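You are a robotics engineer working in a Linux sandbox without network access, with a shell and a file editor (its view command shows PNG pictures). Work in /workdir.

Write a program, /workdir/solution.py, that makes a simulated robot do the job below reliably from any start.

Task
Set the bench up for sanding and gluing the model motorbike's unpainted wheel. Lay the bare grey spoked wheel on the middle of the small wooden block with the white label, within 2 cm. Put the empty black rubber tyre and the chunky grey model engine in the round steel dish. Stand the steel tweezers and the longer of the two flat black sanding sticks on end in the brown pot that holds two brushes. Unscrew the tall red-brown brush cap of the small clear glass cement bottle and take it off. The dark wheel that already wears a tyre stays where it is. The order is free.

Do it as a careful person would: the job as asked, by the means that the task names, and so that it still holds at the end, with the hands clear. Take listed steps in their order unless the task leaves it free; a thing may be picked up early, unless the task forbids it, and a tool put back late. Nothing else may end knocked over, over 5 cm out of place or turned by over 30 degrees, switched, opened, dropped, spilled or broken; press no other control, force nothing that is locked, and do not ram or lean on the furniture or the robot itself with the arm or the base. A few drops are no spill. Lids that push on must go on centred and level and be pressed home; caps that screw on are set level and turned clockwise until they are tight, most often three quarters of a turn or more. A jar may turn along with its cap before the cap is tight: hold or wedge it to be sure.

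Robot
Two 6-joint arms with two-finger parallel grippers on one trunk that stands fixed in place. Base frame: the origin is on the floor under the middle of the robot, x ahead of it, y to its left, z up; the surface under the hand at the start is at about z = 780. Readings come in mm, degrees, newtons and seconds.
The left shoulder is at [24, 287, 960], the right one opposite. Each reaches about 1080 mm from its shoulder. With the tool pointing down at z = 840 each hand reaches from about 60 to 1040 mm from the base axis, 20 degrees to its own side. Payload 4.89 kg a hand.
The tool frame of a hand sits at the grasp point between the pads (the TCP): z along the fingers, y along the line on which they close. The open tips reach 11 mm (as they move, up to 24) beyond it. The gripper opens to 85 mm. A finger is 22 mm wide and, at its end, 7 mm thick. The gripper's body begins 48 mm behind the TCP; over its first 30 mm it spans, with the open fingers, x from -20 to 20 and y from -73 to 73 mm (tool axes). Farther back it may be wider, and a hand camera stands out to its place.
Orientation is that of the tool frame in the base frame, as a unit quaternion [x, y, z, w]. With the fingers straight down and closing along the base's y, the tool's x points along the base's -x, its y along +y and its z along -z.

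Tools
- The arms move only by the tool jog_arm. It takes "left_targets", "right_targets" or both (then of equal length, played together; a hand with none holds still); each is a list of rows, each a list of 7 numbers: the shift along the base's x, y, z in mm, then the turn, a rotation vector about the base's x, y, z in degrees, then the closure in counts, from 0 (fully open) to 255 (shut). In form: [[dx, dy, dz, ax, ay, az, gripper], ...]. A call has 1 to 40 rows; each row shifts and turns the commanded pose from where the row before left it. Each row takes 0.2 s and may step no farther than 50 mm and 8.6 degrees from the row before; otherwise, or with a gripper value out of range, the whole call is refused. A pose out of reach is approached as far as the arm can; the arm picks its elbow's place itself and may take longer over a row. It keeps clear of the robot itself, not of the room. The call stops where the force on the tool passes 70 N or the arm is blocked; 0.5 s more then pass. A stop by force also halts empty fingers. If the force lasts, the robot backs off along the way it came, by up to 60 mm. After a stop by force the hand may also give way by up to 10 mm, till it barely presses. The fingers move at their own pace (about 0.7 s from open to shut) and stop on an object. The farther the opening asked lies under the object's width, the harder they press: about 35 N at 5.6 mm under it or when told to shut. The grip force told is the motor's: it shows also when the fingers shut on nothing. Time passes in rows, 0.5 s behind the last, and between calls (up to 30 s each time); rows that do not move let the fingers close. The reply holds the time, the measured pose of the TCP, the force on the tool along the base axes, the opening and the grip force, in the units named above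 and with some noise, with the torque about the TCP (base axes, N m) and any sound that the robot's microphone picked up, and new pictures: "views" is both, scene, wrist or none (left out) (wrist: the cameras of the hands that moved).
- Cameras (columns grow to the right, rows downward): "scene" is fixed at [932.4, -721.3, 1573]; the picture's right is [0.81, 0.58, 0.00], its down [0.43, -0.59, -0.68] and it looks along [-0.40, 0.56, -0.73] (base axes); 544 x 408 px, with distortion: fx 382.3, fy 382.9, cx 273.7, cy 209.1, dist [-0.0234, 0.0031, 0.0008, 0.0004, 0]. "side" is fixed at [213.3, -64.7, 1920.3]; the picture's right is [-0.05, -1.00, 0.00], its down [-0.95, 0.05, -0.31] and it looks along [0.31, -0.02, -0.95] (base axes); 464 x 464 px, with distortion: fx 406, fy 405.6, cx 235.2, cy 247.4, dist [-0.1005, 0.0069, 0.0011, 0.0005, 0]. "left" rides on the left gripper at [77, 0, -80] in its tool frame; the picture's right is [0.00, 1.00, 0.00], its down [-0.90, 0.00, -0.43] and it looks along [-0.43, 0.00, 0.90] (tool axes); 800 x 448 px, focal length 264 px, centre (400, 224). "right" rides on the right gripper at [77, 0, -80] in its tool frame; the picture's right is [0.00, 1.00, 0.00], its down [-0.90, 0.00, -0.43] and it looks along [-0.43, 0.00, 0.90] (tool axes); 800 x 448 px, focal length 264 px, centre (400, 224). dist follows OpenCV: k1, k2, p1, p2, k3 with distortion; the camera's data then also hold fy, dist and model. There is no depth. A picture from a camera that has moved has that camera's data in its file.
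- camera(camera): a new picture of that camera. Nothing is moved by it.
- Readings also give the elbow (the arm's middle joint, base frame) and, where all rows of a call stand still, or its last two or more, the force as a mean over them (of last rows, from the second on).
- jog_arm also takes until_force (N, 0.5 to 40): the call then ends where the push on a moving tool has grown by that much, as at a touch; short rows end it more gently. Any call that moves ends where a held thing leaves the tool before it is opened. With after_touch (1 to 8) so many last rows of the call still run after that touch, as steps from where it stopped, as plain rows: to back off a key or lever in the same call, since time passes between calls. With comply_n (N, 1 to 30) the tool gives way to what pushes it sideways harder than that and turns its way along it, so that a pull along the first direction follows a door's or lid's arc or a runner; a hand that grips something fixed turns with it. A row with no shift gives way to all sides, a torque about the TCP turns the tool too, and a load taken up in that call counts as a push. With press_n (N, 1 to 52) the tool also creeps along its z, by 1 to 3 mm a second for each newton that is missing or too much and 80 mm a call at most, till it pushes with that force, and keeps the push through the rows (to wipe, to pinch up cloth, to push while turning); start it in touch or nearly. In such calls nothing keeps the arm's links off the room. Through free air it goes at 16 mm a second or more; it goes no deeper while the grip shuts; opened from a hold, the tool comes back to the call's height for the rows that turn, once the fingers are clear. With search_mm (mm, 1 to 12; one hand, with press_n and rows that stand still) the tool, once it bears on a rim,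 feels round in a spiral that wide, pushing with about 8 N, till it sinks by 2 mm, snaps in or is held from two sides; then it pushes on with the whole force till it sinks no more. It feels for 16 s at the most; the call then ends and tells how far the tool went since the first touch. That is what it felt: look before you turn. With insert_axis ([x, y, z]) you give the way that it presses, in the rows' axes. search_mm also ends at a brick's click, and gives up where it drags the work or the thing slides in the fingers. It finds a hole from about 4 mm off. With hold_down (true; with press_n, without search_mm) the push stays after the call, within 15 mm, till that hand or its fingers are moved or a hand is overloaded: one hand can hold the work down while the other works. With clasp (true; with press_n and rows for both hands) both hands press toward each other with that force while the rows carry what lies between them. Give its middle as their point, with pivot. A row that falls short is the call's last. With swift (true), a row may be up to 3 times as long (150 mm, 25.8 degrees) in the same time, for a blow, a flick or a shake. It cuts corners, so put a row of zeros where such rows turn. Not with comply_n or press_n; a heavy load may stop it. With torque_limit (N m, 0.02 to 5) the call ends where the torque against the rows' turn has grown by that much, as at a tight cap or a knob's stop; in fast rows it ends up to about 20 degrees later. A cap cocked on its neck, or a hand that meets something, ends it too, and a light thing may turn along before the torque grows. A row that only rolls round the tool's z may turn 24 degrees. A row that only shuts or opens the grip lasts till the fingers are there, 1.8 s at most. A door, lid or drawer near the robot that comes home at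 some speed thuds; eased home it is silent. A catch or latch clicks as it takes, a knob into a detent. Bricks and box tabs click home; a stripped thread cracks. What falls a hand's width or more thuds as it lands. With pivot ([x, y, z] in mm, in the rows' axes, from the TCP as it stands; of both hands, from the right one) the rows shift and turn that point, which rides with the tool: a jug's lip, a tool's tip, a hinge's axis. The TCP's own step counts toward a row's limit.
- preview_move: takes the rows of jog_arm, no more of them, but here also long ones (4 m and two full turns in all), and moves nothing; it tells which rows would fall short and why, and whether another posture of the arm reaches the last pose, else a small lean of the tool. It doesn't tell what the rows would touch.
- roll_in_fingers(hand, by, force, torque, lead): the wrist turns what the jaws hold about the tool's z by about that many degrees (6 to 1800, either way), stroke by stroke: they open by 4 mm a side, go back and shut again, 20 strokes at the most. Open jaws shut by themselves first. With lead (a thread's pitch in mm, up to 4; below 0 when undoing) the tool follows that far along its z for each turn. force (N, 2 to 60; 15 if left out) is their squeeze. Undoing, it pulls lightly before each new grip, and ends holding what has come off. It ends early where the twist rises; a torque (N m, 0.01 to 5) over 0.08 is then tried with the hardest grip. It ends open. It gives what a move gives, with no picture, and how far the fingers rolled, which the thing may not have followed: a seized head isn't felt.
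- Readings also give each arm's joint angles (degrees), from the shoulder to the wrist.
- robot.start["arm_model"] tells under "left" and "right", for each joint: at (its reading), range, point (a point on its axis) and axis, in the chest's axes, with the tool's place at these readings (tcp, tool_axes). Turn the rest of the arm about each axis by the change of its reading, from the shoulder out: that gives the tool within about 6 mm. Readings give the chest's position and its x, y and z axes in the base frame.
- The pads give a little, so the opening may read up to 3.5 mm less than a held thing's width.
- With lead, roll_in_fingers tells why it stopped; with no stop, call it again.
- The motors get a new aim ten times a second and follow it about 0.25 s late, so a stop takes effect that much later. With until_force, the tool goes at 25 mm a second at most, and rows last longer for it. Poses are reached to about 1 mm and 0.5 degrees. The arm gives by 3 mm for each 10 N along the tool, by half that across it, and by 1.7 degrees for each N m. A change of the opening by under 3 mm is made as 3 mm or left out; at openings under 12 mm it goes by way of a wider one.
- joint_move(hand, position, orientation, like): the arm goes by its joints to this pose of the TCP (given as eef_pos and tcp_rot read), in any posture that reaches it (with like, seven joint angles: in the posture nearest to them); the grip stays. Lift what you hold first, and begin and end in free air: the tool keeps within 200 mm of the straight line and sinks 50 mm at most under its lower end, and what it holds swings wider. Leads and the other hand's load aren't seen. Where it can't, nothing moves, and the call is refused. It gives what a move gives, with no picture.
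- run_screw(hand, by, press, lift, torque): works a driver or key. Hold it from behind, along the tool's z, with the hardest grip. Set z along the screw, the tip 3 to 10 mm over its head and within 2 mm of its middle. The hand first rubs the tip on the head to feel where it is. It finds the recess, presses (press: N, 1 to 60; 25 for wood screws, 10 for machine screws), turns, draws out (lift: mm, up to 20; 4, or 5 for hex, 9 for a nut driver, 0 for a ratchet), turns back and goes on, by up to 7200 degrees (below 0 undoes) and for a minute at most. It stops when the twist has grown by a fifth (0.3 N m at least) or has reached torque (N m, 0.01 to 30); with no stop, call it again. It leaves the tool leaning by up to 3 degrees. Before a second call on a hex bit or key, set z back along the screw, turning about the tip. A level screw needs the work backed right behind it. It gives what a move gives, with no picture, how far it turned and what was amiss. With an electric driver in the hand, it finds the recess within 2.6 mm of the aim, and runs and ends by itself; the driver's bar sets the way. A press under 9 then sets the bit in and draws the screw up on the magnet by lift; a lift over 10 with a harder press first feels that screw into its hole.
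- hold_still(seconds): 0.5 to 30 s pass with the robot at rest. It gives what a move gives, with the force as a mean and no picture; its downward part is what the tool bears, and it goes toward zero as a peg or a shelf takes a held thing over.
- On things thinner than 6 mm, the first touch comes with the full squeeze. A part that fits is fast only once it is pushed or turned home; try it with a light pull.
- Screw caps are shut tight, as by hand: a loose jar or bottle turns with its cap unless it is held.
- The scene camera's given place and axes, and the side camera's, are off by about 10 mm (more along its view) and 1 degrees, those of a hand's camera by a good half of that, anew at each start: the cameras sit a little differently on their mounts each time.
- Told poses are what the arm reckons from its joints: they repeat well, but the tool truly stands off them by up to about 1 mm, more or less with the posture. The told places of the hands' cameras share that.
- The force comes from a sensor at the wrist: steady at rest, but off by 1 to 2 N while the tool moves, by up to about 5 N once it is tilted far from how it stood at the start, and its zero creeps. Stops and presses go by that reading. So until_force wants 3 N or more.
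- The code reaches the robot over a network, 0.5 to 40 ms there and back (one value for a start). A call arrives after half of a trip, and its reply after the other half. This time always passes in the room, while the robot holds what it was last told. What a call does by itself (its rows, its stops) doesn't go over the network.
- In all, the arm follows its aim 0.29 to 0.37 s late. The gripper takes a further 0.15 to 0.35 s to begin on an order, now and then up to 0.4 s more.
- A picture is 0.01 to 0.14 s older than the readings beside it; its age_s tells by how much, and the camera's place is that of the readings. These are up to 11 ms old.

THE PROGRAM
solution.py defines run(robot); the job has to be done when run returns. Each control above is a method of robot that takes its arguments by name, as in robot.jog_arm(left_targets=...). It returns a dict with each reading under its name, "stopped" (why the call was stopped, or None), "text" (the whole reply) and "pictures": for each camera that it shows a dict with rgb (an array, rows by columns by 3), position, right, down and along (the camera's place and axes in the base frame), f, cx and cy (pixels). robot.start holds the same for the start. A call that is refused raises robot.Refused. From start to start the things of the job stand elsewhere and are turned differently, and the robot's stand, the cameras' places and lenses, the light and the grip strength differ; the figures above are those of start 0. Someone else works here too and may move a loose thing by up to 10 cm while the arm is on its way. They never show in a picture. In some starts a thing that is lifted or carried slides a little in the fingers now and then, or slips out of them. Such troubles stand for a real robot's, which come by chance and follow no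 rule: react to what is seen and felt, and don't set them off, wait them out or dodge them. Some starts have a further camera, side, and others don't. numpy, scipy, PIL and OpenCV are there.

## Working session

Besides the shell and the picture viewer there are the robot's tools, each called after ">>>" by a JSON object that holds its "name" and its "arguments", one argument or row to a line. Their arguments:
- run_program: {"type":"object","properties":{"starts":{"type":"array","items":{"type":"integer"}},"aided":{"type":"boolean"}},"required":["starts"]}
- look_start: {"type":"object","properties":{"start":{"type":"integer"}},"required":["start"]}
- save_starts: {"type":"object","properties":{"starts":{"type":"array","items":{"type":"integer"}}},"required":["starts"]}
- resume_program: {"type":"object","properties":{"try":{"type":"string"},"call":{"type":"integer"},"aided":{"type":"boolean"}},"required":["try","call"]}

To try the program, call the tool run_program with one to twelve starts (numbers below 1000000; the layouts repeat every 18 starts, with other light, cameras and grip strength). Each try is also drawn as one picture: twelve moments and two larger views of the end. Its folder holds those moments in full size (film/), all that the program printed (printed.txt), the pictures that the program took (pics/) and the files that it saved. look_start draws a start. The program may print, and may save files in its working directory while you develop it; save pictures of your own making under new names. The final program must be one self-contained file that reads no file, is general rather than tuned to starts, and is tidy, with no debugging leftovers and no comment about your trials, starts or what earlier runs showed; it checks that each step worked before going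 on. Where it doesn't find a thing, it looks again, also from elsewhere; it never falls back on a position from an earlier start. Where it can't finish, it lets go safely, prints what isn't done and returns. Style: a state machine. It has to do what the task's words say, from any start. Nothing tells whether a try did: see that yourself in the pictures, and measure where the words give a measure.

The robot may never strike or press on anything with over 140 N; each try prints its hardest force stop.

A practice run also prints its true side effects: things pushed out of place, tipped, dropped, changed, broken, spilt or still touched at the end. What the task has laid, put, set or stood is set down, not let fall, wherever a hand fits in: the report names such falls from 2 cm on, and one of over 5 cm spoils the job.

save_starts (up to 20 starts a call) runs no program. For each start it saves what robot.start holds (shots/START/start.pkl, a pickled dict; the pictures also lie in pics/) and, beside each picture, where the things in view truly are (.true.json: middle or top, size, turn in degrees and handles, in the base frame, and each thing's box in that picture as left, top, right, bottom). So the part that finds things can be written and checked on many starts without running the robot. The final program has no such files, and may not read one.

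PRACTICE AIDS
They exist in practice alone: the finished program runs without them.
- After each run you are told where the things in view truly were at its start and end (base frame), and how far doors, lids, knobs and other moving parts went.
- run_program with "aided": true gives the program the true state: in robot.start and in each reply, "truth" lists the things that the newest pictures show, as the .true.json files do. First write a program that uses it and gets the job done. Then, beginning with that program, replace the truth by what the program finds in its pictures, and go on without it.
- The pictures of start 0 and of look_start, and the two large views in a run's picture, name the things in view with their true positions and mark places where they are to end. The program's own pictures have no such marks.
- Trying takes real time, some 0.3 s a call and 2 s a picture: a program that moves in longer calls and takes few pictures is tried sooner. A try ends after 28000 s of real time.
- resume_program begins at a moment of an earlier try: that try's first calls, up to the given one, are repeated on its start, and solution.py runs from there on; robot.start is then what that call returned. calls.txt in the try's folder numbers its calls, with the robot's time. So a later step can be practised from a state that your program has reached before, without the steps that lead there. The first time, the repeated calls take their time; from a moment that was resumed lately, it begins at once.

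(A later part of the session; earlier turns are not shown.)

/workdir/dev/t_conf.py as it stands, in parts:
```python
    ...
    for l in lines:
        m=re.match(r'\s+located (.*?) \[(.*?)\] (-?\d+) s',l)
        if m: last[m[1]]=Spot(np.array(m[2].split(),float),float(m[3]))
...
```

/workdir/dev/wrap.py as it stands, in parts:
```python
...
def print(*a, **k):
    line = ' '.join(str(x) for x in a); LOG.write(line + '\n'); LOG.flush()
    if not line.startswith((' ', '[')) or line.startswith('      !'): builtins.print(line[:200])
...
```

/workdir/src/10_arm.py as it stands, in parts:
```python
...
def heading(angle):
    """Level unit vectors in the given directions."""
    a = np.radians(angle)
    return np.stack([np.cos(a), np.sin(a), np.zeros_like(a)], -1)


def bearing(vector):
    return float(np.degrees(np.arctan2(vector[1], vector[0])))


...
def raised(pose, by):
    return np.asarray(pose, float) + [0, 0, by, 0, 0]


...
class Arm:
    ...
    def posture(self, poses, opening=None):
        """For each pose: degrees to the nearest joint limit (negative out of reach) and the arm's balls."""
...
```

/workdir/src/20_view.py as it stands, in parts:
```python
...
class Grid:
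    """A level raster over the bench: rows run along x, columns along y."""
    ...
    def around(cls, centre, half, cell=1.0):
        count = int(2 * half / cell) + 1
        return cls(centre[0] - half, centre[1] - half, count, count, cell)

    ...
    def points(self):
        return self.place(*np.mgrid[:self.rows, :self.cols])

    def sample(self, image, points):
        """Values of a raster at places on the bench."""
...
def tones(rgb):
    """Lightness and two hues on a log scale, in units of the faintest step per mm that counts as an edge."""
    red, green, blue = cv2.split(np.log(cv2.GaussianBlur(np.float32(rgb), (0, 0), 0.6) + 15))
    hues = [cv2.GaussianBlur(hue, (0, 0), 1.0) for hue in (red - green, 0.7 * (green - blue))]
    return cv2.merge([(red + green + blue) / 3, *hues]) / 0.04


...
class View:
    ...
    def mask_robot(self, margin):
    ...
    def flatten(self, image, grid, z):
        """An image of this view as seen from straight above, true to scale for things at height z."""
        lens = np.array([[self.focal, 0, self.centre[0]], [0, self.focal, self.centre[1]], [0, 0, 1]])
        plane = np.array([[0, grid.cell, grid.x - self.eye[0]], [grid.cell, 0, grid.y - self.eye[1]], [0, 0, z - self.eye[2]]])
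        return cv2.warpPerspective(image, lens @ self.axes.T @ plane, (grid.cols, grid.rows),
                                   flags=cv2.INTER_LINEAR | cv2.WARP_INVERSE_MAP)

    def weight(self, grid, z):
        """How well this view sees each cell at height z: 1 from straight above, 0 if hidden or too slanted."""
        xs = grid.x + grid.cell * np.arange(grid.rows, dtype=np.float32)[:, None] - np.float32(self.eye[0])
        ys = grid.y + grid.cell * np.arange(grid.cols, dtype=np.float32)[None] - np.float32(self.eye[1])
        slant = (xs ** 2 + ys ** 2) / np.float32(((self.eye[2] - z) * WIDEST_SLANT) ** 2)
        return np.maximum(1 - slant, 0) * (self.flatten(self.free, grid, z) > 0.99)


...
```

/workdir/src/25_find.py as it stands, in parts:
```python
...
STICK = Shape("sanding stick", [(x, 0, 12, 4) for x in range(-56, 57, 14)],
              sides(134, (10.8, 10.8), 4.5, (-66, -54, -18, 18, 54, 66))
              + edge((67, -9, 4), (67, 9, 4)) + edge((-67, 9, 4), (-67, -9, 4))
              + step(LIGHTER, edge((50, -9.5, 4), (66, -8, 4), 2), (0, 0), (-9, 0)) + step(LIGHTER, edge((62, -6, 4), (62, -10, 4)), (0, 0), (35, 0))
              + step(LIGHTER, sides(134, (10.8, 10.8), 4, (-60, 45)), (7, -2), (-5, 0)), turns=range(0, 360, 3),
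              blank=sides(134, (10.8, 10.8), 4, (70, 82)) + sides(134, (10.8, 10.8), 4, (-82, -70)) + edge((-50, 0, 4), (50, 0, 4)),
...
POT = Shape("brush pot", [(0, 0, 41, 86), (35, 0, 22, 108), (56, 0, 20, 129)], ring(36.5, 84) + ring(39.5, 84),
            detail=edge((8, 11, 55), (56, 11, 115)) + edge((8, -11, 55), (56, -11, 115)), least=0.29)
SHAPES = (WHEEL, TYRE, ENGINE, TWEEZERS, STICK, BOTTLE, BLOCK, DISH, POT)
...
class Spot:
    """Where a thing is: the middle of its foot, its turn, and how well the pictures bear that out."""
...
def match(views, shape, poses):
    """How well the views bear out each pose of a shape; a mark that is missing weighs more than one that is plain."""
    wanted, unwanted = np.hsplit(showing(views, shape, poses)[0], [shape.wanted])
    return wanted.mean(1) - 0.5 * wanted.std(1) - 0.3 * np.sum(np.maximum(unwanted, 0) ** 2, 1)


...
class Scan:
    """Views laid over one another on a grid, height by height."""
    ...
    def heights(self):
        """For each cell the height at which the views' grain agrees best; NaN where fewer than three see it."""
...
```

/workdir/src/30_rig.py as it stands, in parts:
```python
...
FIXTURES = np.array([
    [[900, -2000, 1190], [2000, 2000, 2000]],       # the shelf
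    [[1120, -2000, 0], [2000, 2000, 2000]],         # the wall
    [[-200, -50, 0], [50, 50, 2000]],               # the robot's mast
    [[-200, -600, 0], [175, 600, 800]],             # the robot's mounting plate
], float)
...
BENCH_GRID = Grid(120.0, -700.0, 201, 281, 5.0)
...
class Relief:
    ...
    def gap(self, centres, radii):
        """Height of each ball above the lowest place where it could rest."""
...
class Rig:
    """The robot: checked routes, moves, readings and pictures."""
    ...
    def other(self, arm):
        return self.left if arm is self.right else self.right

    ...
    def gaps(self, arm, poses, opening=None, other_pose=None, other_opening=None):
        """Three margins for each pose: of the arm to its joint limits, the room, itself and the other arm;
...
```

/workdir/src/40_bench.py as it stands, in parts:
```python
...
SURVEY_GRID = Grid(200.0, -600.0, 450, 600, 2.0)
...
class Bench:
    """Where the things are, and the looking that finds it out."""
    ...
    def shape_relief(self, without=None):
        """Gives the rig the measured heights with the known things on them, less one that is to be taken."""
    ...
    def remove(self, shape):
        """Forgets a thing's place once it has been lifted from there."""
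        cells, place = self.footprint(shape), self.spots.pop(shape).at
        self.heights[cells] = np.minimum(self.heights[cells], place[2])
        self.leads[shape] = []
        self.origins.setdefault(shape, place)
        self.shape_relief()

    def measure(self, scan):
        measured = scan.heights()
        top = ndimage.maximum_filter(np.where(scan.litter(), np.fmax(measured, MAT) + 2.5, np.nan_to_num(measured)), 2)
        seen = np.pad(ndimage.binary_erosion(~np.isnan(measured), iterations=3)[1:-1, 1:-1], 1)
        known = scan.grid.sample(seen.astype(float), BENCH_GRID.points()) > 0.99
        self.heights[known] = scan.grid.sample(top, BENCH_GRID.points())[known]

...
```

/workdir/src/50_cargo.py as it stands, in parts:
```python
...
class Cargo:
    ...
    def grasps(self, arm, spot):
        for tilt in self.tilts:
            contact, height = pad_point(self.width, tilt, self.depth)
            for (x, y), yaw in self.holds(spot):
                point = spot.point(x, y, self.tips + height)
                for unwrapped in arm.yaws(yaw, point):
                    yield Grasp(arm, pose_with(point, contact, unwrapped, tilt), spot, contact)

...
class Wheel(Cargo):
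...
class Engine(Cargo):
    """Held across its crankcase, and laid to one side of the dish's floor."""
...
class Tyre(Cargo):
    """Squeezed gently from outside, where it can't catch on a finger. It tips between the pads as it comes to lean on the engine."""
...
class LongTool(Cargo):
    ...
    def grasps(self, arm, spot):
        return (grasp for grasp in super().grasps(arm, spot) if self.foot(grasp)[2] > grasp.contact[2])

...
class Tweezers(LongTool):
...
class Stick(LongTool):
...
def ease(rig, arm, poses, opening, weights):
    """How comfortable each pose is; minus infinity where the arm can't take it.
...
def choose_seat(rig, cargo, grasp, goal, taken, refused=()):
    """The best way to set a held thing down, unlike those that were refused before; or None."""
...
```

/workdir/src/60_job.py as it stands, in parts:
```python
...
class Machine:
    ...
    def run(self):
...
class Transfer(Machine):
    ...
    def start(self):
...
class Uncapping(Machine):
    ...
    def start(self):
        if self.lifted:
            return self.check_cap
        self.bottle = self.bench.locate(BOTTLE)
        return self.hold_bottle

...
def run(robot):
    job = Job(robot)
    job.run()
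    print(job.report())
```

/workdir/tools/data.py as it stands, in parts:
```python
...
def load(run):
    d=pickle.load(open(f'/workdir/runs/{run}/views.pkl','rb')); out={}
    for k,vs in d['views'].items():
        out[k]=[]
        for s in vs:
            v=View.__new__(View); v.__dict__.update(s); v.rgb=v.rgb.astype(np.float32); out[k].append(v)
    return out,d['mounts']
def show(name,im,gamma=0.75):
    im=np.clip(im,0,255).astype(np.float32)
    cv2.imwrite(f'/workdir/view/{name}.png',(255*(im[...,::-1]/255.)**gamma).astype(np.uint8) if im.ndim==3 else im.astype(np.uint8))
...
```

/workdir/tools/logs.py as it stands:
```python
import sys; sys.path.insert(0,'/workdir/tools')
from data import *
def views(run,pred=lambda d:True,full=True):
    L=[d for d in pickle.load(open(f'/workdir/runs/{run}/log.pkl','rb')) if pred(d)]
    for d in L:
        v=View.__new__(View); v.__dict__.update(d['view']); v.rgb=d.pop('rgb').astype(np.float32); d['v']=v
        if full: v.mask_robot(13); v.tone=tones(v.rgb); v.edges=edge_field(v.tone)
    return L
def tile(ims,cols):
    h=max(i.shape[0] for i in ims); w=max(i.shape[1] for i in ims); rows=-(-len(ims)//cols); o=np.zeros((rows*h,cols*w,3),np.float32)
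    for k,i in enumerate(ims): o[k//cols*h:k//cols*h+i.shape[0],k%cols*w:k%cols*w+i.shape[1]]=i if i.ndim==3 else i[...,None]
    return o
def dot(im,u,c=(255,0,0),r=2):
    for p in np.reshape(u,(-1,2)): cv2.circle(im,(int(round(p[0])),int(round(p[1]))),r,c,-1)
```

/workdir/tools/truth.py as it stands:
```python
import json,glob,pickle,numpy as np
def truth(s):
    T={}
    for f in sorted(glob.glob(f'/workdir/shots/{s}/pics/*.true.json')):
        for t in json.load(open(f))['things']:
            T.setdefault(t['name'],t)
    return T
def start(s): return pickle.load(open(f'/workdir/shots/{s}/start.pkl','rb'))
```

>>> {"name": "run_program", "arguments": {
  "starts": [133,134,135]
}}

```text
start 133: the program ran to its end; ended at 746 s after 586 calls; force stops 0; side effects: none; picture: runs/032_start133/film.png
truly, at the start (base frame, mm): grey spoked wheel middle [730.0, 26.0, 791.0], turned -75.0 degrees; wooden display base middle [269.0, 194.0, 789.0], turned 46.0 degrees; black rubber tyre middle [737.0, 172.0, 790.0]; dish top [230.0, 8.0, 794.0], turned 90.0 degrees; grey model engine middle [722.0, -71.0, 796.0], turned -89.0 degrees; steel tweezers middle [592.0, 45.0, 788.0], turned 3.0 degrees; brush pot middle [274.0, -380.0, 822.0], turned 43.0 degrees; broad sanding stick middle [752.0, -250.0, 785.0], turned -154.0 degrees; glass cement bottle middle [779.0, -138.0, 806.0], turned -94.0 degrees; timer dial middle [525.0, -335.0, 828.0], turned to 0.0 degrees (shut 0.0, open 355.0); lamp head middle [690.0, 468.0, 1173.0], turned to 0.0 degrees (shut -25.0, open 45.0); right mouse button middle [606.0, -235.0, 810.0], turned to -0.0 degrees (shut 0.0, open 2.0); left mouse button middle [603.0, -200.0, 810.0], turned to -0.0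 degrees (shut 0.0, open 2.0); kitchen timer middle [525.0, -335.0, 797.0], turned -90.0 degrees; scroll wheel middle [612.0, -217.0, 802.0], turned to 0.0 degrees (shut 0.0, open 360.0); black computer mouse middle [580.0, -219.0, 801.0], turned -87.0 degrees
truly, at the end (base frame, mm): grey spoked wheel middle [270.0, 195.0, 803.0], turned -85.0 degrees; wooden display base middle [269.0, 194.0, 789.0], turned 46.0 degrees; black rubber tyre middle [240.0, 15.0, 813.0]; dish top [230.0, 8.0, 794.0], turned 90.0 degrees; grey model engine middle [210.0, 5.0, 807.0], turned -67.0 degrees; steel tweezers middle [292.0, -405.0, 840.0], turned 88.0 degrees; brush pot middle [274.0, -380.0, 822.0], turned 43.0 degrees; broad sanding stick middle [267.0, -376.0, 856.0], turned -53.0 degrees; glass cement bottle middle [777.0, -138.0, 806.0], turned -93.0 degrees; wooden stirrer middle [507.0, 605.0, 781.0], turned -88.0 degrees; tweezer leg middle [286.0, -406.0, 848.0], turned to -0.0 degrees (shut 0.0, open 6.0); yellow paint brush middle [542.0, 590.0, 782.0], turned -96.0 degrees; pencil middle [550.0, -575.0, 784.0], turned -2.0 degrees; blue paint brush middle [581.0, 615.0, 783.0], turned -85.0 degrees; white paint brush middle [293.0, -377.0, 847.0], turned 127.0 degrees; green paint brush middle [285.0, -367.0, 846.0], turned 138.0 degrees
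truly, parts that move: timer dial turns from 0 (shut) to 355 (open) degrees: 0 at the start, 0 to 0 on the way, 0 at the end; lamp head turns from -25 (shut) to 45 (open) degrees: 0 at the start, 0 to 0 on the way, 0 at the end; right mouse button turns from 0 (shut) to 2 (open) degrees: -0 at the start, -0 to -0 on the way, -0 at the end; left mouse button turns from 0 (shut) to 2 (open) degrees: -0 at the start, -0 to -0 on the way, -0 at the end; scroll wheel turns from 0 (shut) to 360 (open) degrees: 0 at the start, 0 to 0 on the way, 0 at the end; tweezer leg turns from 0 (shut) to 6 (open) degrees: -0 at the start, -0 to -0 on the way, -0 at the end; nipper handle turns from 0 (shut) to 18 (open) degrees: -0 at the start, -0 to -0 on the way, -0 at the end; turntable switch turns from 0 (shut) to 24 (open) degrees: -0 at the start, -0 to -0 on the way, -0 at the end
carry: there is no clear way for the right hand
carry: there is no clear way for the right hand
carry: there is no clear way for the right hand
carry: there is no clear way for the right hand
The job is done.
end calls 586 t 746 real 1535 rss 606

start 134: the program ran to its end; ended at 847 s after 604 calls; force stops 0; side effects: none; picture: runs/032_start134/film.png
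truly, at the start (base frame, mm): grey spoked wheel middle [640.0, -73.0, 788.0], turned -142.0 degrees; wooden display base middle [546.0, 179.0, 789.0], turned -107.0 degrees; black rubber tyre middle [886.0, 122.0, 790.0]; dish top [439.0, -46.0, 794.0], turned 69.0 degrees; grey model engine middle [750.0, 54.0, 796.0], turned 33.0 degrees; steel tweezers middle [797.0, -86.0, 788.0], turned 50.0 degrees; brush pot middle [362.0, -297.0, 822.0], turned -83.0 degrees; broad sanding stick middle [902.0, -300.0, 785.0], turned -154.0 degrees; glass cement bottle middle [929.0, -188.0, 806.0], turned -94.0 degrees; lamp head middle [840.0, 418.0, 1173.0], turned to 0.0 degrees (shut -25.0, open 45.0); narrow sprue middle [798.0, 207.0, 787.0], turned -90.0 degrees; green paint brush middle [375.0, -312.0, 848.0], turned 8.0 degrees; white paint brush middle [353.0, -315.0, 848.0], turned 7.0 degrees; instruction sheet middle [757.0, -25.0, 783.0], its own corners [[602.0, 68.0, 780.0], [617.0, -139.0, 780.0], [911.0, -118.0, 783.0], [896.0, 89.0, 784.0]], 100% lying open; timer dial middle [675.0, -385.0, 828.0], turned to 0.0 degrees (shut 0.0, open 355.0); painted wheel middle [938.0, 247.0, 790.0], turned -70.0 degrees
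truly, at the end (base frame, mm): grey spoked wheel middle [546.0, 179.0, 803.0], turned -122.0 degrees; wooden display base middle [546.0, 179.0, 789.0], turned -107.0 degrees; black rubber tyre middle [434.0, -39.0, 813.0]; dish top [439.0, -46.0, 794.0], turned 69.0 degrees; grey model engine middle [448.0, -70.0, 807.0], turned 37.0 degrees; steel tweezers middle [337.0, -308.0, 839.0], turned 68.0 degrees; brush pot middle [362.0, -297.0, 822.0], turned -83.0 degrees; broad sanding stick middle [902.0, -300.0, 785.0], turned -154.0 degrees; glass cement bottle middle [929.0, -189.0, 806.0], turned -94.0 degrees; tweezer leg middle [341.0, -312.0, 847.0], turned to -0.0 degrees (shut 0.0, open 6.0); white paint brush middle [355.0, -315.0, 848.0], turned 7.0 degrees; green paint brush middle [375.0, -312.0, 848.0], turned 8.0 degrees
truly, parts that move: lamp head turns from -25 (shut) to 45 (open) degrees: 0 at the start, 0 to 0 on the way, 0 at the end; timer dial turns from 0 (shut) to 355 (open) degrees: 0 at the start, 0 to 0 on the way, 0 at the end; tweezer leg turns from 0 (shut) to 6 (open) degrees: -0 at the start, -0 to -0 on the way, -0 at the end; right mouse button turns from 0 (shut) to 2 (open) degrees: -0 at the start, -0 to -0 on the way, -0 at the end; left mouse button turns from 0 (shut) to 2 (open) degrees: -0 at the start, -0 to -0 on the way, -0 at the end; scroll wheel turns from 0 (shut) to 360 (open) degrees: 0 at the start, 0 to 0 on the way, 0 at the end; nipper handle turns from 0 (shut) to 18 (open) degrees: -0 at the start, -0 to -0 on the way, -0 at the end; turntable switch turns from 0 (shut) to 24 (open) degrees: -0 at the start, -0 to -0 on the way, -0 at the end
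start: no hand can take the sanding stick to the brush pot
start: no hand can take the sanding stick to the brush pot
start: no hand can take the sanding stick to the brush pot
start: no hand can take the sanding stick to the brush pot
start: no hand can take the sanding stick to the brush pot
start: no hand can take the sanding stick to the brush pot
start: no hand can take the sanding stick to the brush pot
start: no hand can take the sanding stick to the brush pot
start: no hand can take the sanding stick to the brush pot
start: no hand can take the sanding stick to the brush pot
start: no hand can take the sanding stick to the brush pot
start: no hand can take the sanding stick to the brush pot
start: no hand can take the sanding stick to the brush pot
hold_bottle: the hands can't meet at the bottle
Not done: the sanding stick is not at the brush pot
end calls 604 t 847 real 1695 rss 706

start 135: the program ran to its end; ended at 710 s after 449 calls; force stops 0; side effects: none; picture: runs/032_start135/film.png
truly, at the start (base frame, mm): grey spoked wheel middle [617.0, 201.0, 791.0], turned 59.0 degrees; wooden display base middle [420.0, 426.0, 789.0], turned -26.0 degrees; black rubber tyre middle [787.0, 272.0, 790.0]; dish top [366.0, 83.0, 794.0], turned -176.0 degrees; grey model engine middle [716.0, 211.0, 796.0], turned 74.0 degrees; steel tweezers middle [679.0, 87.0, 788.0], turned 92.0 degrees; brush pot middle [323.0, -31.0, 822.0], turned -96.0 degrees; broad sanding stick middle [802.0, -150.0, 785.0], turned -154.0 degrees; glass cement bottle middle [829.0, -38.0, 806.0], turned -94.0 degrees; lamp head middle [740.0, 568.0, 1173.0], turned to 0.0 degrees (shut -25.0, open 45.0); timer dial middle [575.0, -235.0, 828.0],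 turned to 0.0 degrees (shut 0.0, open 355.0); right mouse button middle [656.0, -135.0, 810.0], turned to -0.0 degrees (shut 0.0, open 2.0); left mouse button middle [653.0, -100.0, 810.0], turned to -0.0 degrees (shut 0.0, open 2.0); black computer mouse middle [630.0, -119.0, 801.0], turned -87.0 degrees; kitchen timer middle [575.0, -235.0, 797.0], turned -90.0 degrees; scroll wheel middle [662.0, -118.0, 802.0], turned to 0.0 degrees (shut 0.0, open 360.0)
truly, at the end (base frame, mm): grey spoked wheel middle [420.0, 427.0, 803.0], turned 80.0 degrees; wooden display base middle [420.0, 426.0, 789.0], turned -26.0 degrees; black rubber tyre middle [376.0, 93.0, 813.0]; dish top [366.0, 83.0, 794.0], turned -176.0 degrees; grey model engine middle [355.0, 73.0, 807.0], turned 131.0 degrees; steel tweezers middle [347.0, -38.0, 839.0], turned 146.0 degrees; brush pot middle [323.0, -31.0, 822.0], turned -96.0 degrees; broad sanding stick middle [295.0, -32.0, 855.0], turned -162.0 degrees; glass cement bottle middle [831.0, -38.0, 806.0], turned -94.0 degrees; wooden stirrer middle [557.0, 705.0, 781.0], turned -88.0 degrees; pencil middle [600.0, -475.0, 784.0], turned -2.0 degrees; lamp head middle [740.0, 568.0, 1173.0], turned to 0.0 degrees (shut -25.0, open 45.0); magnifying glass middle [650.0, -600.0, 789.0], turned -20.0 degrees
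truly, parts that move: lamp head turns from -25 (shut) to 45 (open) degrees: 0 at the start, 0 to 0 on the way, 0 at the end; timer dial turns from 0 (shut) to 355 (open) degrees: 0 at the start, 0 to 0 on the way, 0 at the end; right mouse button turns from 0 (shut) to 2 (open) degrees: -0 at the start, -0 to -0 on the way, -0 at the end; left mouse button turns from 0 (shut) to 2 (open) degrees: -0 at the start, -0 to -0 on the way, -0 at the end; scroll wheel turns from 0 (shut) to 360 (open) degrees: 0 at the start, 0 to 0 on the way, 0 at the end; tweezer leg turns from 0 (shut) to 6 (open) degrees: -0 at the start, -0 to -0 on the way, -0 at the end; nipper handle turns from 0 (shut) to 18 (open) degrees: -0 at the start, -0 to -0 on the way, -0 at the end; turntable switch turns from 0 (shut) to 24 (open) degrees: -0 at the start, -0 to -0 on the way, -0 at the end
The job is done.
end calls 449 t 710 real 1385 rss 627
```

```bash
cd /workdir; sed -n '1,2p' runs/032_start134/log.txt | cut -c1-200; sed -n '/start:sanding/,/reach_cap/p' runs/032_start134/log.txt | cut -c1-180 | awk 'NR<14 || NR>78'; echo ======; sed -n '/start:tweezers/,/start:cap/p' runs/032_start133/log.txt | grep -v "located brush\|recover:" | cut -c1-200; cat dev/t_plan2.py dev/v_relief.py
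```

```text
[0 t0 r0] survey:
      lamp [ 840.9  417.5 1167.1] true None mounts {'left': array([ 0.3, -0.5, -0.2,  1.7,  1.8, -2.1]), 'right': array([-0.2, -0.7, -0.4, -0.9,  4.7, -6.7])}
[314 t442 r915] start:sanding stick
      located brush pot [ 362.5 -297.3  780.5] -83 s 0.50 
      look sanding stick at [ 901.9 -301.1]: [955. 209.]0.26 [694. 220.]0.24 [528. 127.]0.24 [939. 197.]0.23 [692. 143.]0.22 [ 902. -301.]0.55c [ 904. -321.]0.26c
      located sanding stick [ 902.  -300.8  782.6] -154 s 0.55 
start: no hand can take the sanding stick to the brush pot
[326 t461 r941] recover:sanding stick
[326 t461 r941] start:sanding stick
      located brush pot [ 362.5 -297.3  780.5] -83 s 0.50 
      look sanding stick at [ 902.  -300.8]: [1032. -301.]0.37 [ 902. -171.]0.37 [ 772. -301.]0.37 [955. 209.]0.26 [694. 220.]0.24 [528. 127.]0.24 [939. 197.]0.23 [692. 143.]0.22 [
      located sanding stick [ 901.8 -300.6  783.2] -154 s 0.55 
start: no hand can take the sanding stick to the brush pot
[338 t472 r962] recover:sanding stick
[338 t472 r962] start:sanding stick
[474 t624 r1217] start:cap
      look cement bottle at [ 929.6 -188.6]: [ 930. -189.]0.67c
      located cement bottle [ 929.7 -189.2  783.5] 0 s 0.67 
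[486 t634 r1234] hold_bottle:cap
hold_bottle: the hands can't meet at the bottle
[486 t634 r1235] recover:cap
[488 t640 r1240] start:cap
      look cement bottle at [ 929.7 -189.2]: [1060. -189.]0.45 [930. -59.]0.45 [ 800. -189.]0.45 [ 930. -319.]0.45 [ 930. -189.]0.67c
      located cement bottle [ 929.8 -188.7  782.9] 0 s 0.67 
[500 t647 r1255] hold_bottle:cap
      feel None at [ 924.2 -176.7  807.1  115.   -60. ]
      holder left 115 turner 65
[510 t668 r1280] reach_cap:cap
======
[226 t315 r722] start:tweezers
      look brush pot at [ 270.7 -380.5]: [794. 364.]0.18 [781. 369.]0.17 [205. 472.]0.17 [1005. -232.]0.15 [ 272. -380.]0.53c
      look tweezers at [591.1  42.9]: [ 888. -317.]0.46 [643. 240.]0.46 [ 677. -379.]0.45 [ 672. -416.]0.45 [794. 259.]0.43 [ 708. -190.]0.41 [592.  42.]0.78c [446.  43.]0.41
      located tweezers [591.6  41.9 782. ] 3 s 0.78 
      grasp right [548.   39.9 810.3 182.7 -30. ]
[252 t347 r765] approach:tweezers
[258 t360 r779] take:tweezers
      feel 11.9 at [546.1  42.9 810.  182.5 -30. ]
      squeeze 3.6 34.7
[262 t366 r796] carry:tweezers
      seat [ 260.8 -376.7  886.8  111.4   51.8] off [-15.9  15.2   9. ] m -3.8
carry: there is no clear way for the right hand
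[290 t375 r826] carry:tweezers
      seat [ 263.7 -379.5  886.8  111.4   51.8] off [-13.   12.4   9. ] m -7.1
carry: there is no clear way for the right hand
[318 t379 r844] carry:tweezers
      seat [ 256.  -383.2  886.8  111.4   51.8] off [-20.7   8.7   9. ] m -11.5
carry: there is no clear way for the right hand
[346 t382 r863] carry:tweezers
      seat [ 260.8 -376.7  886.8  111.4   51.8] off [-15.9  15.2   9. ] m -13.8
carry: there is no clear way for the right hand
[374 t386 r880] put_back:tweezers
      feel 31.1 at [547.2  40.  811.1 182.8 -30.2]
[379 t398 r908] start:tweezers
      look tweezers at [591.6  41.9]: [722.  42.]0.50 [592. 172.]0.50 [462.  42.]0.50 [592. -88.]0.50 [593.  42.]0.79c [593.  42.]0.69c [593.  42.]0.69c [590.  35.]0.41cF [463.  56.]0.39F [461.  61.]0
      located tweezers [592.7  42.5 782.9] 3 s 0.79 
      grasp right [546.2  40.  810.3 183.  -40. ]
[391 t408 r941] approach:tweezers
[397 t431 r959] take:tweezers
      feel 10.5 at [546.5  39.5 809.1 182.9 -39.7]
      squeeze 3.6 34.6
[401 t437 r973] carry:tweezers
      seat [ 286.2 -427.5  885.1   86.4   53.8] off [ 15.9 -15.2   9. ] m -4.0
[406 t445 r988] set_down:tweezers
      feel 11.9 at [ 287.7 -428.6  887.9   86.5   53.6]
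[409 t454 r1003] check_place:tweezers
      look brush pot at [ 272.2 -380.4]: [ 402. -380.]0.29 [ 272. -250.]0.29 [ 272. -510.]0.29 [794. 364.]0.18 [781. 369.]0.17 [205. 472.]0.17 [1005. -232.]0.15 [ 272. -381.]0.52c
      in_place tweezers True [-102.  172.   14.]0.33
[421 t464 r1038] start:sanding stick
      look sanding stick at [ 750.4 -249.8]: [965. -17.]0.28 [795. 253.]0.25 [1066.  -48.]0.24 [544. 271.]0.23 [ 750. -250.]0.59c
      located sanding stick [ 750.2 -250.3  782.6] -154 s 0.59 
      grasp right [ 703.8 -272.7  810.1 -154.3  -30. ]
[433 t491 r1068] approach:sanding stick
[439 t504 r1079] take:sanding stick
      feel 10.0 at [ 703.7 -271.6  808.2 -154.   -30.1]
      squeeze 21.6 19.7
[445 t513 r1089] carry:sanding stick
      seat [ 234.7 -335.5  904.1  -50.5   65.4] off [-14.  17.   9.] m 3.0
      droop 5.5
      seat [ 245.9 -329.5  906.4  -70.5   59.9] off [-14.  17.   9.] m 4.1
[456 t529 r1114] set_down:sanding stick
      feel 10.6 at [ 246.9 -330.2  907.9  -70.1   60. ]
[459 t538 r1124] check_place:sanding stick
      look brush pot at [ 272.  -380.6]: [ 402. -381.]0.29 [ 272. -251.]0.29 [ 272. -511.]0.29 [794. 364.]0.18 [781. 369.]0.17 [205. 472.]0.17 [1005. -232.]0.15 [ 272. -381.]0.46c
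      in_place sanding stick True [  10. -116.   -1.]0.15
[471 t548 r1147] start:cap
import sys,os; os.environ['OMP_NUM_THREADS']=os.environ['OPENBLAS_NUM_THREADS']='1'; sys.path.insert(0,'tools')
from data import *
import multiprocessing as mp
class Fake:
    def __init__(s,k): s.start=start(k)
jit=float(sys.argv[2])
def route(rig,arm,goal):
    r=next(rig.routes(arm,arm.pose,goal),None)
    if r is None: raise Setback(f'noroute {arm.name} {arm.pose.round()} {np.round(goal)}')
    arm.pose=np.array(goal,float); return r
def one(k):
    rng=np.random.default_rng(int(sys.argv[1])*100+k)
    T=truth(k); 
    if 'dish' in T: T['steel parts dish']=dict(centre=T['dish']['top'],yaw=0)
    rig=Rig(Fake(k)); B=Bench(rig); B.heights[:]=MAT; rig.left.pose=rig.left.rest; rig.right.pose=rig.right.rest
    bot=np.array(T['glass cement bottle']['centre'][:2]); rig.lamp=np.array([*(bot+[-89,601]),1168])
    for xy,r,z in ((bot+[-254,-197],35,830),(bot+[-199,-81],45,820)): B.heights[np.linalg.norm(BENCH_GRID.points()-xy,axis=-1)<r]=z
    for sh in SHAPES:
        if NAMES[sh.name] not in T: print('missing',k,sh.name); continue
        c,yaw=true_at(T,sh); B.spots[sh]=Spot(np.array([*c,780 if sh in (BLOCK,DISH,POT) else 783.])+jit*heading(rng.uniform(0,360)),yaw+(rng.uniform(-180,180) if jit else 0))
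    out=[]; t0=time.time(); B.shape_relief()
    def look(sh):
        v=next(B.viewpoints(B.spots[sh].point(0,0,sh.height*.8)),None)
        if v is None: raise Setback('noview '+sh.name)
        route(rig,rig.other(v[0]),rig.other(v[0]).rest)
        for p in v[1]: route(rig,v[0],p)
    for c in (Wheel(),Engine(),Tyre(),Tweezers(),Stick()):
        try:
            look(c.goal); look(c.shape)
            taken=[s for o,s in B.placed.items() if o.goal is c.goal]
            B.shape_relief(c.shape); g=choose_grasp(rig,c,B.spots[c.shape],B.spots[c.goal],taken,[])
            if g is None: raise Setback('nograsp')
            gp=rig.gaps(g.arm,g.pose,c.gape,rig.other(g.arm).rest)[:,0]; B.shape_relief()
            route(rig,rig.other(g.arm),rig.other(g.arm).rest); g.arm.opening=c.gape; route(rig,g.arm,rig.above(g.arm,g.pose,20))
            B.remove(c.shape); g.arm.load=c.balls(g); g.arm.opening=c.width
            s=choose_seat(rig,c,g,B.spots[c.goal],taken)
            if s is None: raise Setback('noseat')
            sp=rig.gaps(g.arm,s.pose)[:,0]
            g.arm.pose=raised(g.pose,15); r=route(rig,g.arm,rig.above(g.arm,s.pose,20)); g.arm.pose=drawn_back(s.pose,45); g.arm.load=NO_LOAD
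            crowd=c.goal is POT and any(abs(wrap(bearing(s.offset)-t))<60 for t in taken)
            B.placed[c]=bearing(s.offset); B.shape_relief(); look(c.goal)
            out.append(f"{g.arm.name[0]} t{g.pose[4]:.0f} {min(gp[0],sp[0]):.0f}/{min(gp[1],sp[1]):.0f}{'D' if len(r)>3 else ''}{' CROWD' if crowd else ''}"+(f" o{np.linalg.norm(s.offset[:2]):.0f}" if c.goal is POT else ''))
        except (Setback,KeyError) as e: out.append('FAIL '+str(e)[:90]); rig.left.load=rig.right.load=NO_LOAD; rig.left.pose=rig.left.rest; rig.right.pose=rig.right.rest
    try:
        look(BOTTLE)
        B.shape_relief(BOTTLE); hs=choose_hands(rig,B.spots[BOTTLE],[]); B.shape_relief()
        if hs is None: raise Setback(f'nohands {B.spots[BOTTLE].at.round()}')
        h,y,t,mid=hs; route(rig,t,t.rest); h.opening=62; route(rig,h,drawn_back(holding_pose(B.spots[BOTTLE],y),55))
        h.pose=holding_pose(B.spots[BOTTLE],y); h.opening=41; t.opening=41; tg=rig.gaps(t,[turning_pose(B.spots[BOTTLE],mid+d) for d in (-30,0,30)])[0].min()
        out.append(f"hold {h.name[0]} {y:.0f}/{mid:.0f} {tg:.0f} {rig.gaps(h,h.pose,41,t.rest)[0,0]:.0f}"); route(rig,t,rig.above(t,turning_pose(B.spots[BOTTLE],mid-30),45))
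        t.pose=turning_pose(B.spots[BOTTLE],mid+30,55); h.pose=drawn_back(h.pose,55); route(rig,h,h.rest)
        p=choose_cap_rest(rig,t,B.spots[BOTTLE],[]); r=route(rig,t,raised(p,18)); out.append(f"{(p[:2]-B.spots[BOTTLE].at[:2]).round()}{'D' if len(r)>3 else ''}"); look(BOTTLE)
    except Setback as e: out.append('FAIL '+str(e)[:90])
    return f"{k} {' | '.join(out)} {time.time()-t0:.0f}s"
with mp.Pool(2) as p:
    for line in p.imap(one,range(18)): print(line,flush=True)
import sys; sys.path.insert(0,'tools')
from logs import *
name=sys.argv[1]; ims=[]
for r in sys.argv[2:]:
    L=views(r,lambda d:d['tag']=='start:'+name)
    T=L[0]['truth'][NAMES[name]]['centre']
    L=[d for d in L if np.linalg.norm(d['v'].eye[:2]-T[:2])<170][:4]
    g=Grid.around(T,161.5,1.5); s=Scan([d['v'] for d in L],g)
    col=sum(d['v'].flatten(d['v'].rgb,g,785) for d in L)/len(L)
    h=np.nan_to_num(s.heights(),nan=780); lit=s.litter()
    hv=cv2.applyColorMap(np.clip((h-778)*12,0,255).astype(np.uint8),cv2.COLORMAP_JET)[...,::-1].astype(np.float32)
    val=np.linalg.norm(cv2.GaussianBlur(s.layer(layer_of(MAT + 1))[..., 2:], (0, 0), .8), axis=-1)
    lv=np.clip(val*15,0,255)[...,None]*np.where(lit[...,None],[1,.5,.5],[1,1,1])
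    for im in (col,hv,lv): ims.append(cv2.resize(np.float32(im[58:158,58:158][::-1,::-1]),(266,266),interpolation=cv2.INTER_NEAREST))
show('a',tile(ims,6),0.8)
```

```bash
cd /workdir && cat tools/data.py | head -50; ls shots | tr '\n' ' '; grep -h "grasp\|seat\|holder" runs/026_start116/log.txt | tail -8
```

```text
import sys,pickle,glob,os,time; sys.path.insert(0,'/workdir/tools')
from truth import *
def source(*parts):
    return ''.join(open(f).read() for f in sorted(glob.glob('/workdir/src/*.py')) if not parts or os.path.basename(f)[:2] in parts)
exec(source())
def load(run):
    d=pickle.load(open(f'/workdir/runs/{run}/views.pkl','rb')); out={}
    for k,vs in d['views'].items():
        out[k]=[]
        for s in vs:
            v=View.__new__(View); v.__dict__.update(s); v.rgb=v.rgb.astype(np.float32); out[k].append(v)
    return out,d['mounts']
def show(name,im,gamma=0.75):
    im=np.clip(im,0,255).astype(np.float32)
    cv2.imwrite(f'/workdir/view/{name}.png',(255*(im[...,::-1]/255.)**gamma).astype(np.uint8) if im.ndim==3 else im.astype(np.uint8))
def loadc(run,keys=None):
    f=f'/workdir/runs/{run}/cal.pkl'; V,M=load(run)
    if not os.path.exists(f):
        for h in M:
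            sv=[v for v in V['survey'] if v.hand==h]
            for v in sv: v.remount(np.zeros(6))
            M[h]=adjust(sv,np.zeros(6),(1,6))
        pickle.dump((M,[(v.eye,v.axes) for v in V['survey']]),open(f,'wb'))
    M,P=pickle.load(open(f,'rb'))
    for k,vs in V.items():
        for v in vs: v.remount(M[v.hand])
    for v,(e,a) in zip(V['survey'],P): v.eye,v.axes=e,a
    V={k:vs for k,vs in V.items() if keys is None or k in keys}
    for k,vs in V.items():
        for v in vs: v.mask_robot(13); v.tone=tones(v.rgb); v.edges=edge_field(v.tone)
    return V,M

RUNS=['004_start1','004_start3','004_start13']+[f'011_start{s}' for s in (0,2,4,5,7,16)]
def truthof(run):
    T=truth(int(run.split('start')[1])%18); T['steel parts dish']=dict(centre=T['dish']['top']); return T
_C={}
def get(run):
    if run not in _C: _C[run]=(loadc(run)[0],truthof(run))
    return _C[run]
def rect(v,c,yaw,z,half,cell,img=None):
    a=np.arange(-half[0],half[0]+1e-6,cell); b=np.arange(-half[1],half[1]+1e-6,cell)
    P=np.array([*c[:2],z])+a[None,:,None]*heading(yaw)-b[:,None,None]*heading(yaw+90)
    u=v.project(P).astype(np.float32)
    return cv2.remap(v.rgb if img is None else img,u[...,0],u[...,1],cv2.INTER_CUBIC), cv2.remap(v.free,u[...,0],u[...,1],cv2.INTER_LINEAR)

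NAMES={'wheel':'grey spoked wheel','tyre':'black rubber tyre','engine':'grey model engine','tweezers':'steel tweezers','sanding stick':'broad sanding stick','cement bottle':'glass cement bottle','wooden block':'wooden display base','steel dish':'steel parts dish','brush pot':'brush pot'}
SHAPES=[WHEEL,TYRE,ENGINE,TWEEZERS,STICK,BOTTLE,BLOCK,DISH,POT]
def true_at(T,shape):
    t=T[NAMES[shape.name]]; c=np.array(t['centre'][:2])
    if shape is ENGINE: c=c+7.2*heading(t['yaw'])[:2]+1.3*heading(t['yaw']+90)[:2]
0 1 10 11 12 13 14 15 16 17 2 3 4 5 6 7 8 9       grasp right [699.   47.3 816.8  42.6   0. ]
      seat [431.7 -32.  826.9  50.    0. ] off [-10.7   9.    0. ] m 11.1
      grasp right [591.4  27.1 813.2  36.6   0. ]
      seat [431.7 -32.  826.9  50.    0. ] off [-10.7   9.    0. ] m 11.0
      grasp left [886.5 122.5 802.4 -70.    0. ]
      seat [443.4 -49.6 815.8 -40.    0. ] off [ 5.4 -4.5  0. ] m 3.8
      grasp left [790.   62.6 804.5 -70.  -15. ]
      seat [445.8 -51.6 817.9 -40.  -15. ] off [ 5.4 -4.5  0. ] m 7.3
```

```bash
cd /workdir && cat > tools/replay.py <<'E'
"""Rebuilds rig and bench as they were at a call of a logged run."""
import sys,re; sys.path.insert(0,'/workdir/tools')
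from logs import *
np.set_printoptions(suppress=True,linewidth=220,precision=1)
SH={s.name:s for s in SHAPES}; CARGO={c.shape.name:c for c in (Wheel(),Engine(),Tyre(),Tweezers(),Stick())}
class Fake:
    def __init__(s,k): s.start=start(k)
def measured(run):
    """heights after every scan, cached"""
    f=f'/workdir/runs/{run}/scans.pkl'
    if not os.path.exists(f):
        L=views(run,lambda d:abs(d['pose'][4])<60 and d['tag'].startswith(('survey:','start')),False); out=[]
        groups=[[d for d in L if d['tag']=='survey:']]
        for d in L:
            if d['tag'].startswith('survey'): continue
            g=groups[-1]
            if len(g)<4 and d['tag']==g[0]['tag'] and abs(d['pose'][3]-g[0]['pose'][3])<.1: g.append(d)
            else: groups.append([d])
        for g in groups:
            if len(g)<3: continue
            V=[d['v'] for d in g]
            for v in V: v.mask_robot(13); v.tone=tones(v.rgb)
            eye=np.mean([v.eye for v in V],0); p=g[0]['pose']; c=eye+heading(p[3])*(eye[2]-790)*np.tan(np.radians(p[4]+13))
            B=Bench(None); B.heights[:]=np.nan; B.measure(Scan(V,SURVEY_GRID if len(g)>4 else Grid.around(c,161.5,1.5))); out.append((g[-1]['call'],B.heights.astype(np.float32)))
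            for v in V: del v.tone
        pickle.dump(out,open(f,'wb'))
    return pickle.load(open(f,'rb'))
def replay(run,call):
    rig=Rig(Fake(int(run.split('start')[1])%18)); B=Bench(rig); rig.left.pose=rig.left.rest; rig.right.pose=rig.right.rest
    scans=list(measured(run)); now=0; name=None; off=None
    for l in open(f'/workdir/runs/{run}/log.txt').read().split('\n'):
        m=re.match(r'\[(\d+) .*\] (\w+):(.*)',l)
        if m:
            now=int(m[1]); name=m[3]
            while scans and scans[0][0]<=min(now,call): h=scans.pop(0)[1]; B.heights=np.where(np.isnan(h),B.heights,h)
            if now>call: break
            if m[2]=='carry' and SH[name] in B.spots: B.remove(SH[name])
            if m[2]=='check_place': B.placed[CARGO[name]]=bearing(off)
        m=re.match(r'\s+lamp \[(.*?)\]',l)
        if m: rig.lamp=np.array(m[1].split(),float)
        m=re.match(r'\s+([a-z ]+): \[(.*?)\]',l)
        if m and m[1] in SH and SH[m[1]] not in B.spots and now==0: B.spots[SH[m[1]]]=Spot(np.r_[np.array(m[2].split(),float),782],0.)
        m=re.match(r'\s+located (.*?) \[(.*?)\] (-?\d+) s',l)
        if m: B.spots[SH[m[1]]]=Spot(np.array(m[2].split(),float),float(m[3]),1,SH[m[1]])
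        m=re.match(r'\s+seat .* off \[(.*?)\]',l)
        if m: off=np.array(m[1].split(),float)
    B.shape_relief(); return rig,B
def why(rig,arm,pose,opening,other=None):
    slack,c,r=arm.posture(pose,opening); c=c[0]
    outside=np.maximum(FIXTURES[:,0]-c[:,None],c[:,None]-FIXTURES[:,1]); room=np.linalg.norm(np.maximum(outside,0),axis=-1)-r[:,None]
    own=np.linalg.norm(c[:-16,None]-c[None,-13:],axis=-1)-r[:-16,None]-r[-13:]; own[:13]-=16
    fl=rig.relief.gap(c,r); g=rig.gaps(arm,pose,opening,rig.other(arm).rest if other is None else other)[:,0]
    return f"gaps {g} slack {slack[0]:.0f} room {room.min(0)+5} own {own.min():.0f} armfloor {fl[-16:].min()-8:.0f}"
E
cat > dev/t_134.py <<'E'
import sys; sys.path.insert(0,'/workdir/tools')
from replay import *
rig,B=replay('032_start134',326); c=CARGO['sanding stick']; B.shape_relief(STICK); print(B.placed,B.spots[POT])
for arm in (rig.left,rig.right):
    for g in c.grasps(arm,B.spots[STICK]):
        w=why(rig,arm,g.pose,c.gape); e=ease(rig,arm,[g.pose,raised(g.pose,50)],c.gape,(1,1.5))
        s=choose_seat(rig,c,g,B.spots[POT],[v for k,v in B.placed.items() if k.goal is POT])
        print(arm.name,g.pose,w,e,s and (s.pose,s.merit))
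E
time python3 dev/t_134.py
```

```text
{<data.Wheel object at 0x7fb3f2ff74d0>: 0.0, <data.Engine object at 0x7fb3eb308980>: -59.950086379012546, <data.Tyre object at 0x7fb3eb308d70>: 119.84593194968741, <data.Tweezers object at 0x7fb3d94778c0>: -168.17851165939277} Spot(at=array([ 362.5, -297.3,  780.5]), turn=-83.0, score=1, look=<data.Shape object at 0x7fb3d9307750>, close=False)
left [ 948.1 -278.   810.7   26.   -30. ] gaps [-10.  -26.5 -49.3] slack -10 room [ 91.5  10.2 144.2 110.4] own 50 armfloor 57 [-inf -inf] (array([ 416.9, -278. ,  905.6, -153. ,   65.4]), np.float64(1.8213428054549619))
left [ 855.5 -323.2  810.7 -154.   -30. ] gaps [-10.  -22.7   0.4] slack -10 room [175.7 228.7  92.4 107.5] own 50 armfloor 55 [-inf -inf] (array([ 416.9, -278. ,  905.6, -153. ,   65.4]), np.float64(4.788009472121629))
left [ 945.2 -279.4  810.7   26.   -20. ] gaps [-10.  -24.3 -48.9] slack -10 room [ 85.9  47.4 141.1 110.8] own 50 armfloor 58 [-inf -inf] (array([ 416.7, -278.2,  902.4, -153. ,   75.4]), np.float64(0.15513866917290908))
left [ 858.4 -321.8  810.7 -154.   -20. ] gaps [-10.  -14.6  -0.5] slack -10 room [138.1 206.5 100.2 109.1] own 50 armfloor 56 [-inf -inf] (array([ 416.7, -278.2,  902.4, -153. ,   75.4]), np.float64(3.121805335839576))
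left [ 951.2 -276.5  809.8   26.   -40. ] gaps [-24.  -30.2 -50.4] slack -10 room [103.1 -24.  147.2 109.6] own 50 armfloor 57 [-inf -inf] (array([ 416.4, -278.3,  909.1, -153. ,   55.4]), np.float64(3.5988676764810217))
left [ 852.4 -324.7  809.8 -154.   -40. ] gaps [-10.  -28.9   0.7] slack -10 room [217.3 242.7  82.4 105.4] own 45 armfloor 52 [-inf -inf] (array([ 416.4, -278.3,  909.1, -153. ,   55.4]), np.float64(6.5655343431476885))
right [ 948.1 -278.   810.7   26.   -30. ] gaps [-10.  -26.5 -49.3] slack -10 room [ 77.7  10.2 182.3 112.3] own 50 armfloor 31 [-inf -inf] (array([ 351. , -294.7,  910.6, -153. ,   53.4]), np.float64(-17.002488305904315))
right [ 855.5 -323.2  810.7 -154.   -30. ] gaps [ 24.9 -22.7   0.4] slack 25 room [175.7 228.7 195.3 148.9] own 50 armfloor 79 [-inf  9.3] (array([ 351. , -294.7,  910.6, -153. ,   53.4]), np.float64(-14.035821639237646))
right [ 855.5 -323.2  810.7  206.   -30. ] gaps [-34.9 -22.7   0.4] slack -35 room [175.7 228.7 195.3 148.9] own 50 armfloor 79 [-inf -inf] (array([ 351. , -294.7,  910.6, -153. ,   53.4]), np.float64(-20.002488305904315))
right [ 945.2 -279.4  810.7   26.   -20. ] gaps [-10.  -24.3 -48.9] slack -10 room [ 75.2  47.4 183.8 112.9] own 50 armfloor 33 [-inf -inf] (array([ 353.3, -302.3,  907.5, -153. ,   63.4]), np.float64(-22.81625351943208))
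right [ 858.4 -321.8  810.7 -154.   -20. ] gaps [ 25.2 -14.6  -0.5] slack 25 room [138.1 206.5 192.4 148.5] own 50 armfloor 95 [-inf  9.3] (array([ 353.3, -302.3,  907.5, -153. ,   63.4]), np.float64(-19.849586852765412))
right [ 858.4 -321.8  810.7  206.   -20. ] gaps [-35.2 -14.6  -0.5] slack -35 room [138.1 206.5 192.4 148.5] own 50 armfloor 95 [-inf -inf] (array([ 353.3, -302.3,  907.5, -153. ,   63.4]), np.float64(-25.81625351943208))
right [ 951.2 -276.5  809.8   26.   -40. ] gaps [-24.  -30.2 -50.4] slack -10 room [ 88.3 -24.  181.1 111.3] own 50 armfloor 27 [-inf -inf] (array([ 416.4, -278.3,  909.1, -153. ,   55.4]), np.float64(-5.270361829056048))
right [ 852.4 -324.7  809.8 -154.   -40. ] gaps [ 23.6 -28.9   0.7] slack 24 room [217.3 242.7 199.1 147.9] own 50 armfloor 41 [-inf  8.9] (array([ 416.4, -278.3,  909.1, -153. ,   55.4]), np.float64(-2.3036951623893827))
right [ 852.4 -324.7  809.8  206.   -40. ] gaps [-33.6 -28.9   0.7] slack -34 room [217.3 242.7 199.1 147.9] own 50 armfloor 41 [-inf -inf] (array([ 416.4, -278.3,  909.1, -153. ,   55.4]), np.float64(-8.27036182905605))
real	0m52.763s
user	0m52.277s
sys	0m2.551s
```

```bash
cd /workdir && cat > dev/v_map.py <<'E'
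import sys; sys.path.insert(0,'/workdir/tools')
from replay import *
ims=[]
for a in sys.argv[1:]:
    run,call,name=a.split(':'); call=int(call); rig,B=replay(run,call); c=B.spots[SH[name]].at
    L=views(run,lambda d:d['tag']=='start:'+name and d['call']<=call or d['tag']=='start:cap' and name=='cement bottle' and d['call']<=call)[-4:]
    g=Grid.around(c,200,1.0); W=[d['v'].weight(g,785)[...,None]+1e-6 for d in L]
    col=sum(d['v'].flatten(d['v'].rgb,g,785)*w for d,w in zip(L,W))/sum(W)
    hs=[BENCH_GRID.sample(np.nan_to_num(measured(run)[0][1],nan=840),g.points()),BENCH_GRID.sample(B.heights,g.points())]
    ims+=[col[::-1,::-1]]+[cv2.applyColorMap(np.clip((h-778)*4.5,0,255).astype(np.uint8),cv2.COLORMAP_JET)[::-1,::-1,::-1].astype(np.float32) for h in hs]
show('a',tile(ims,3),0.8)
E
python3 dev/v_map.py "032_start134:326:sanding stick" "032_start134:486:cement bottle"
```

```text
(no output)
```

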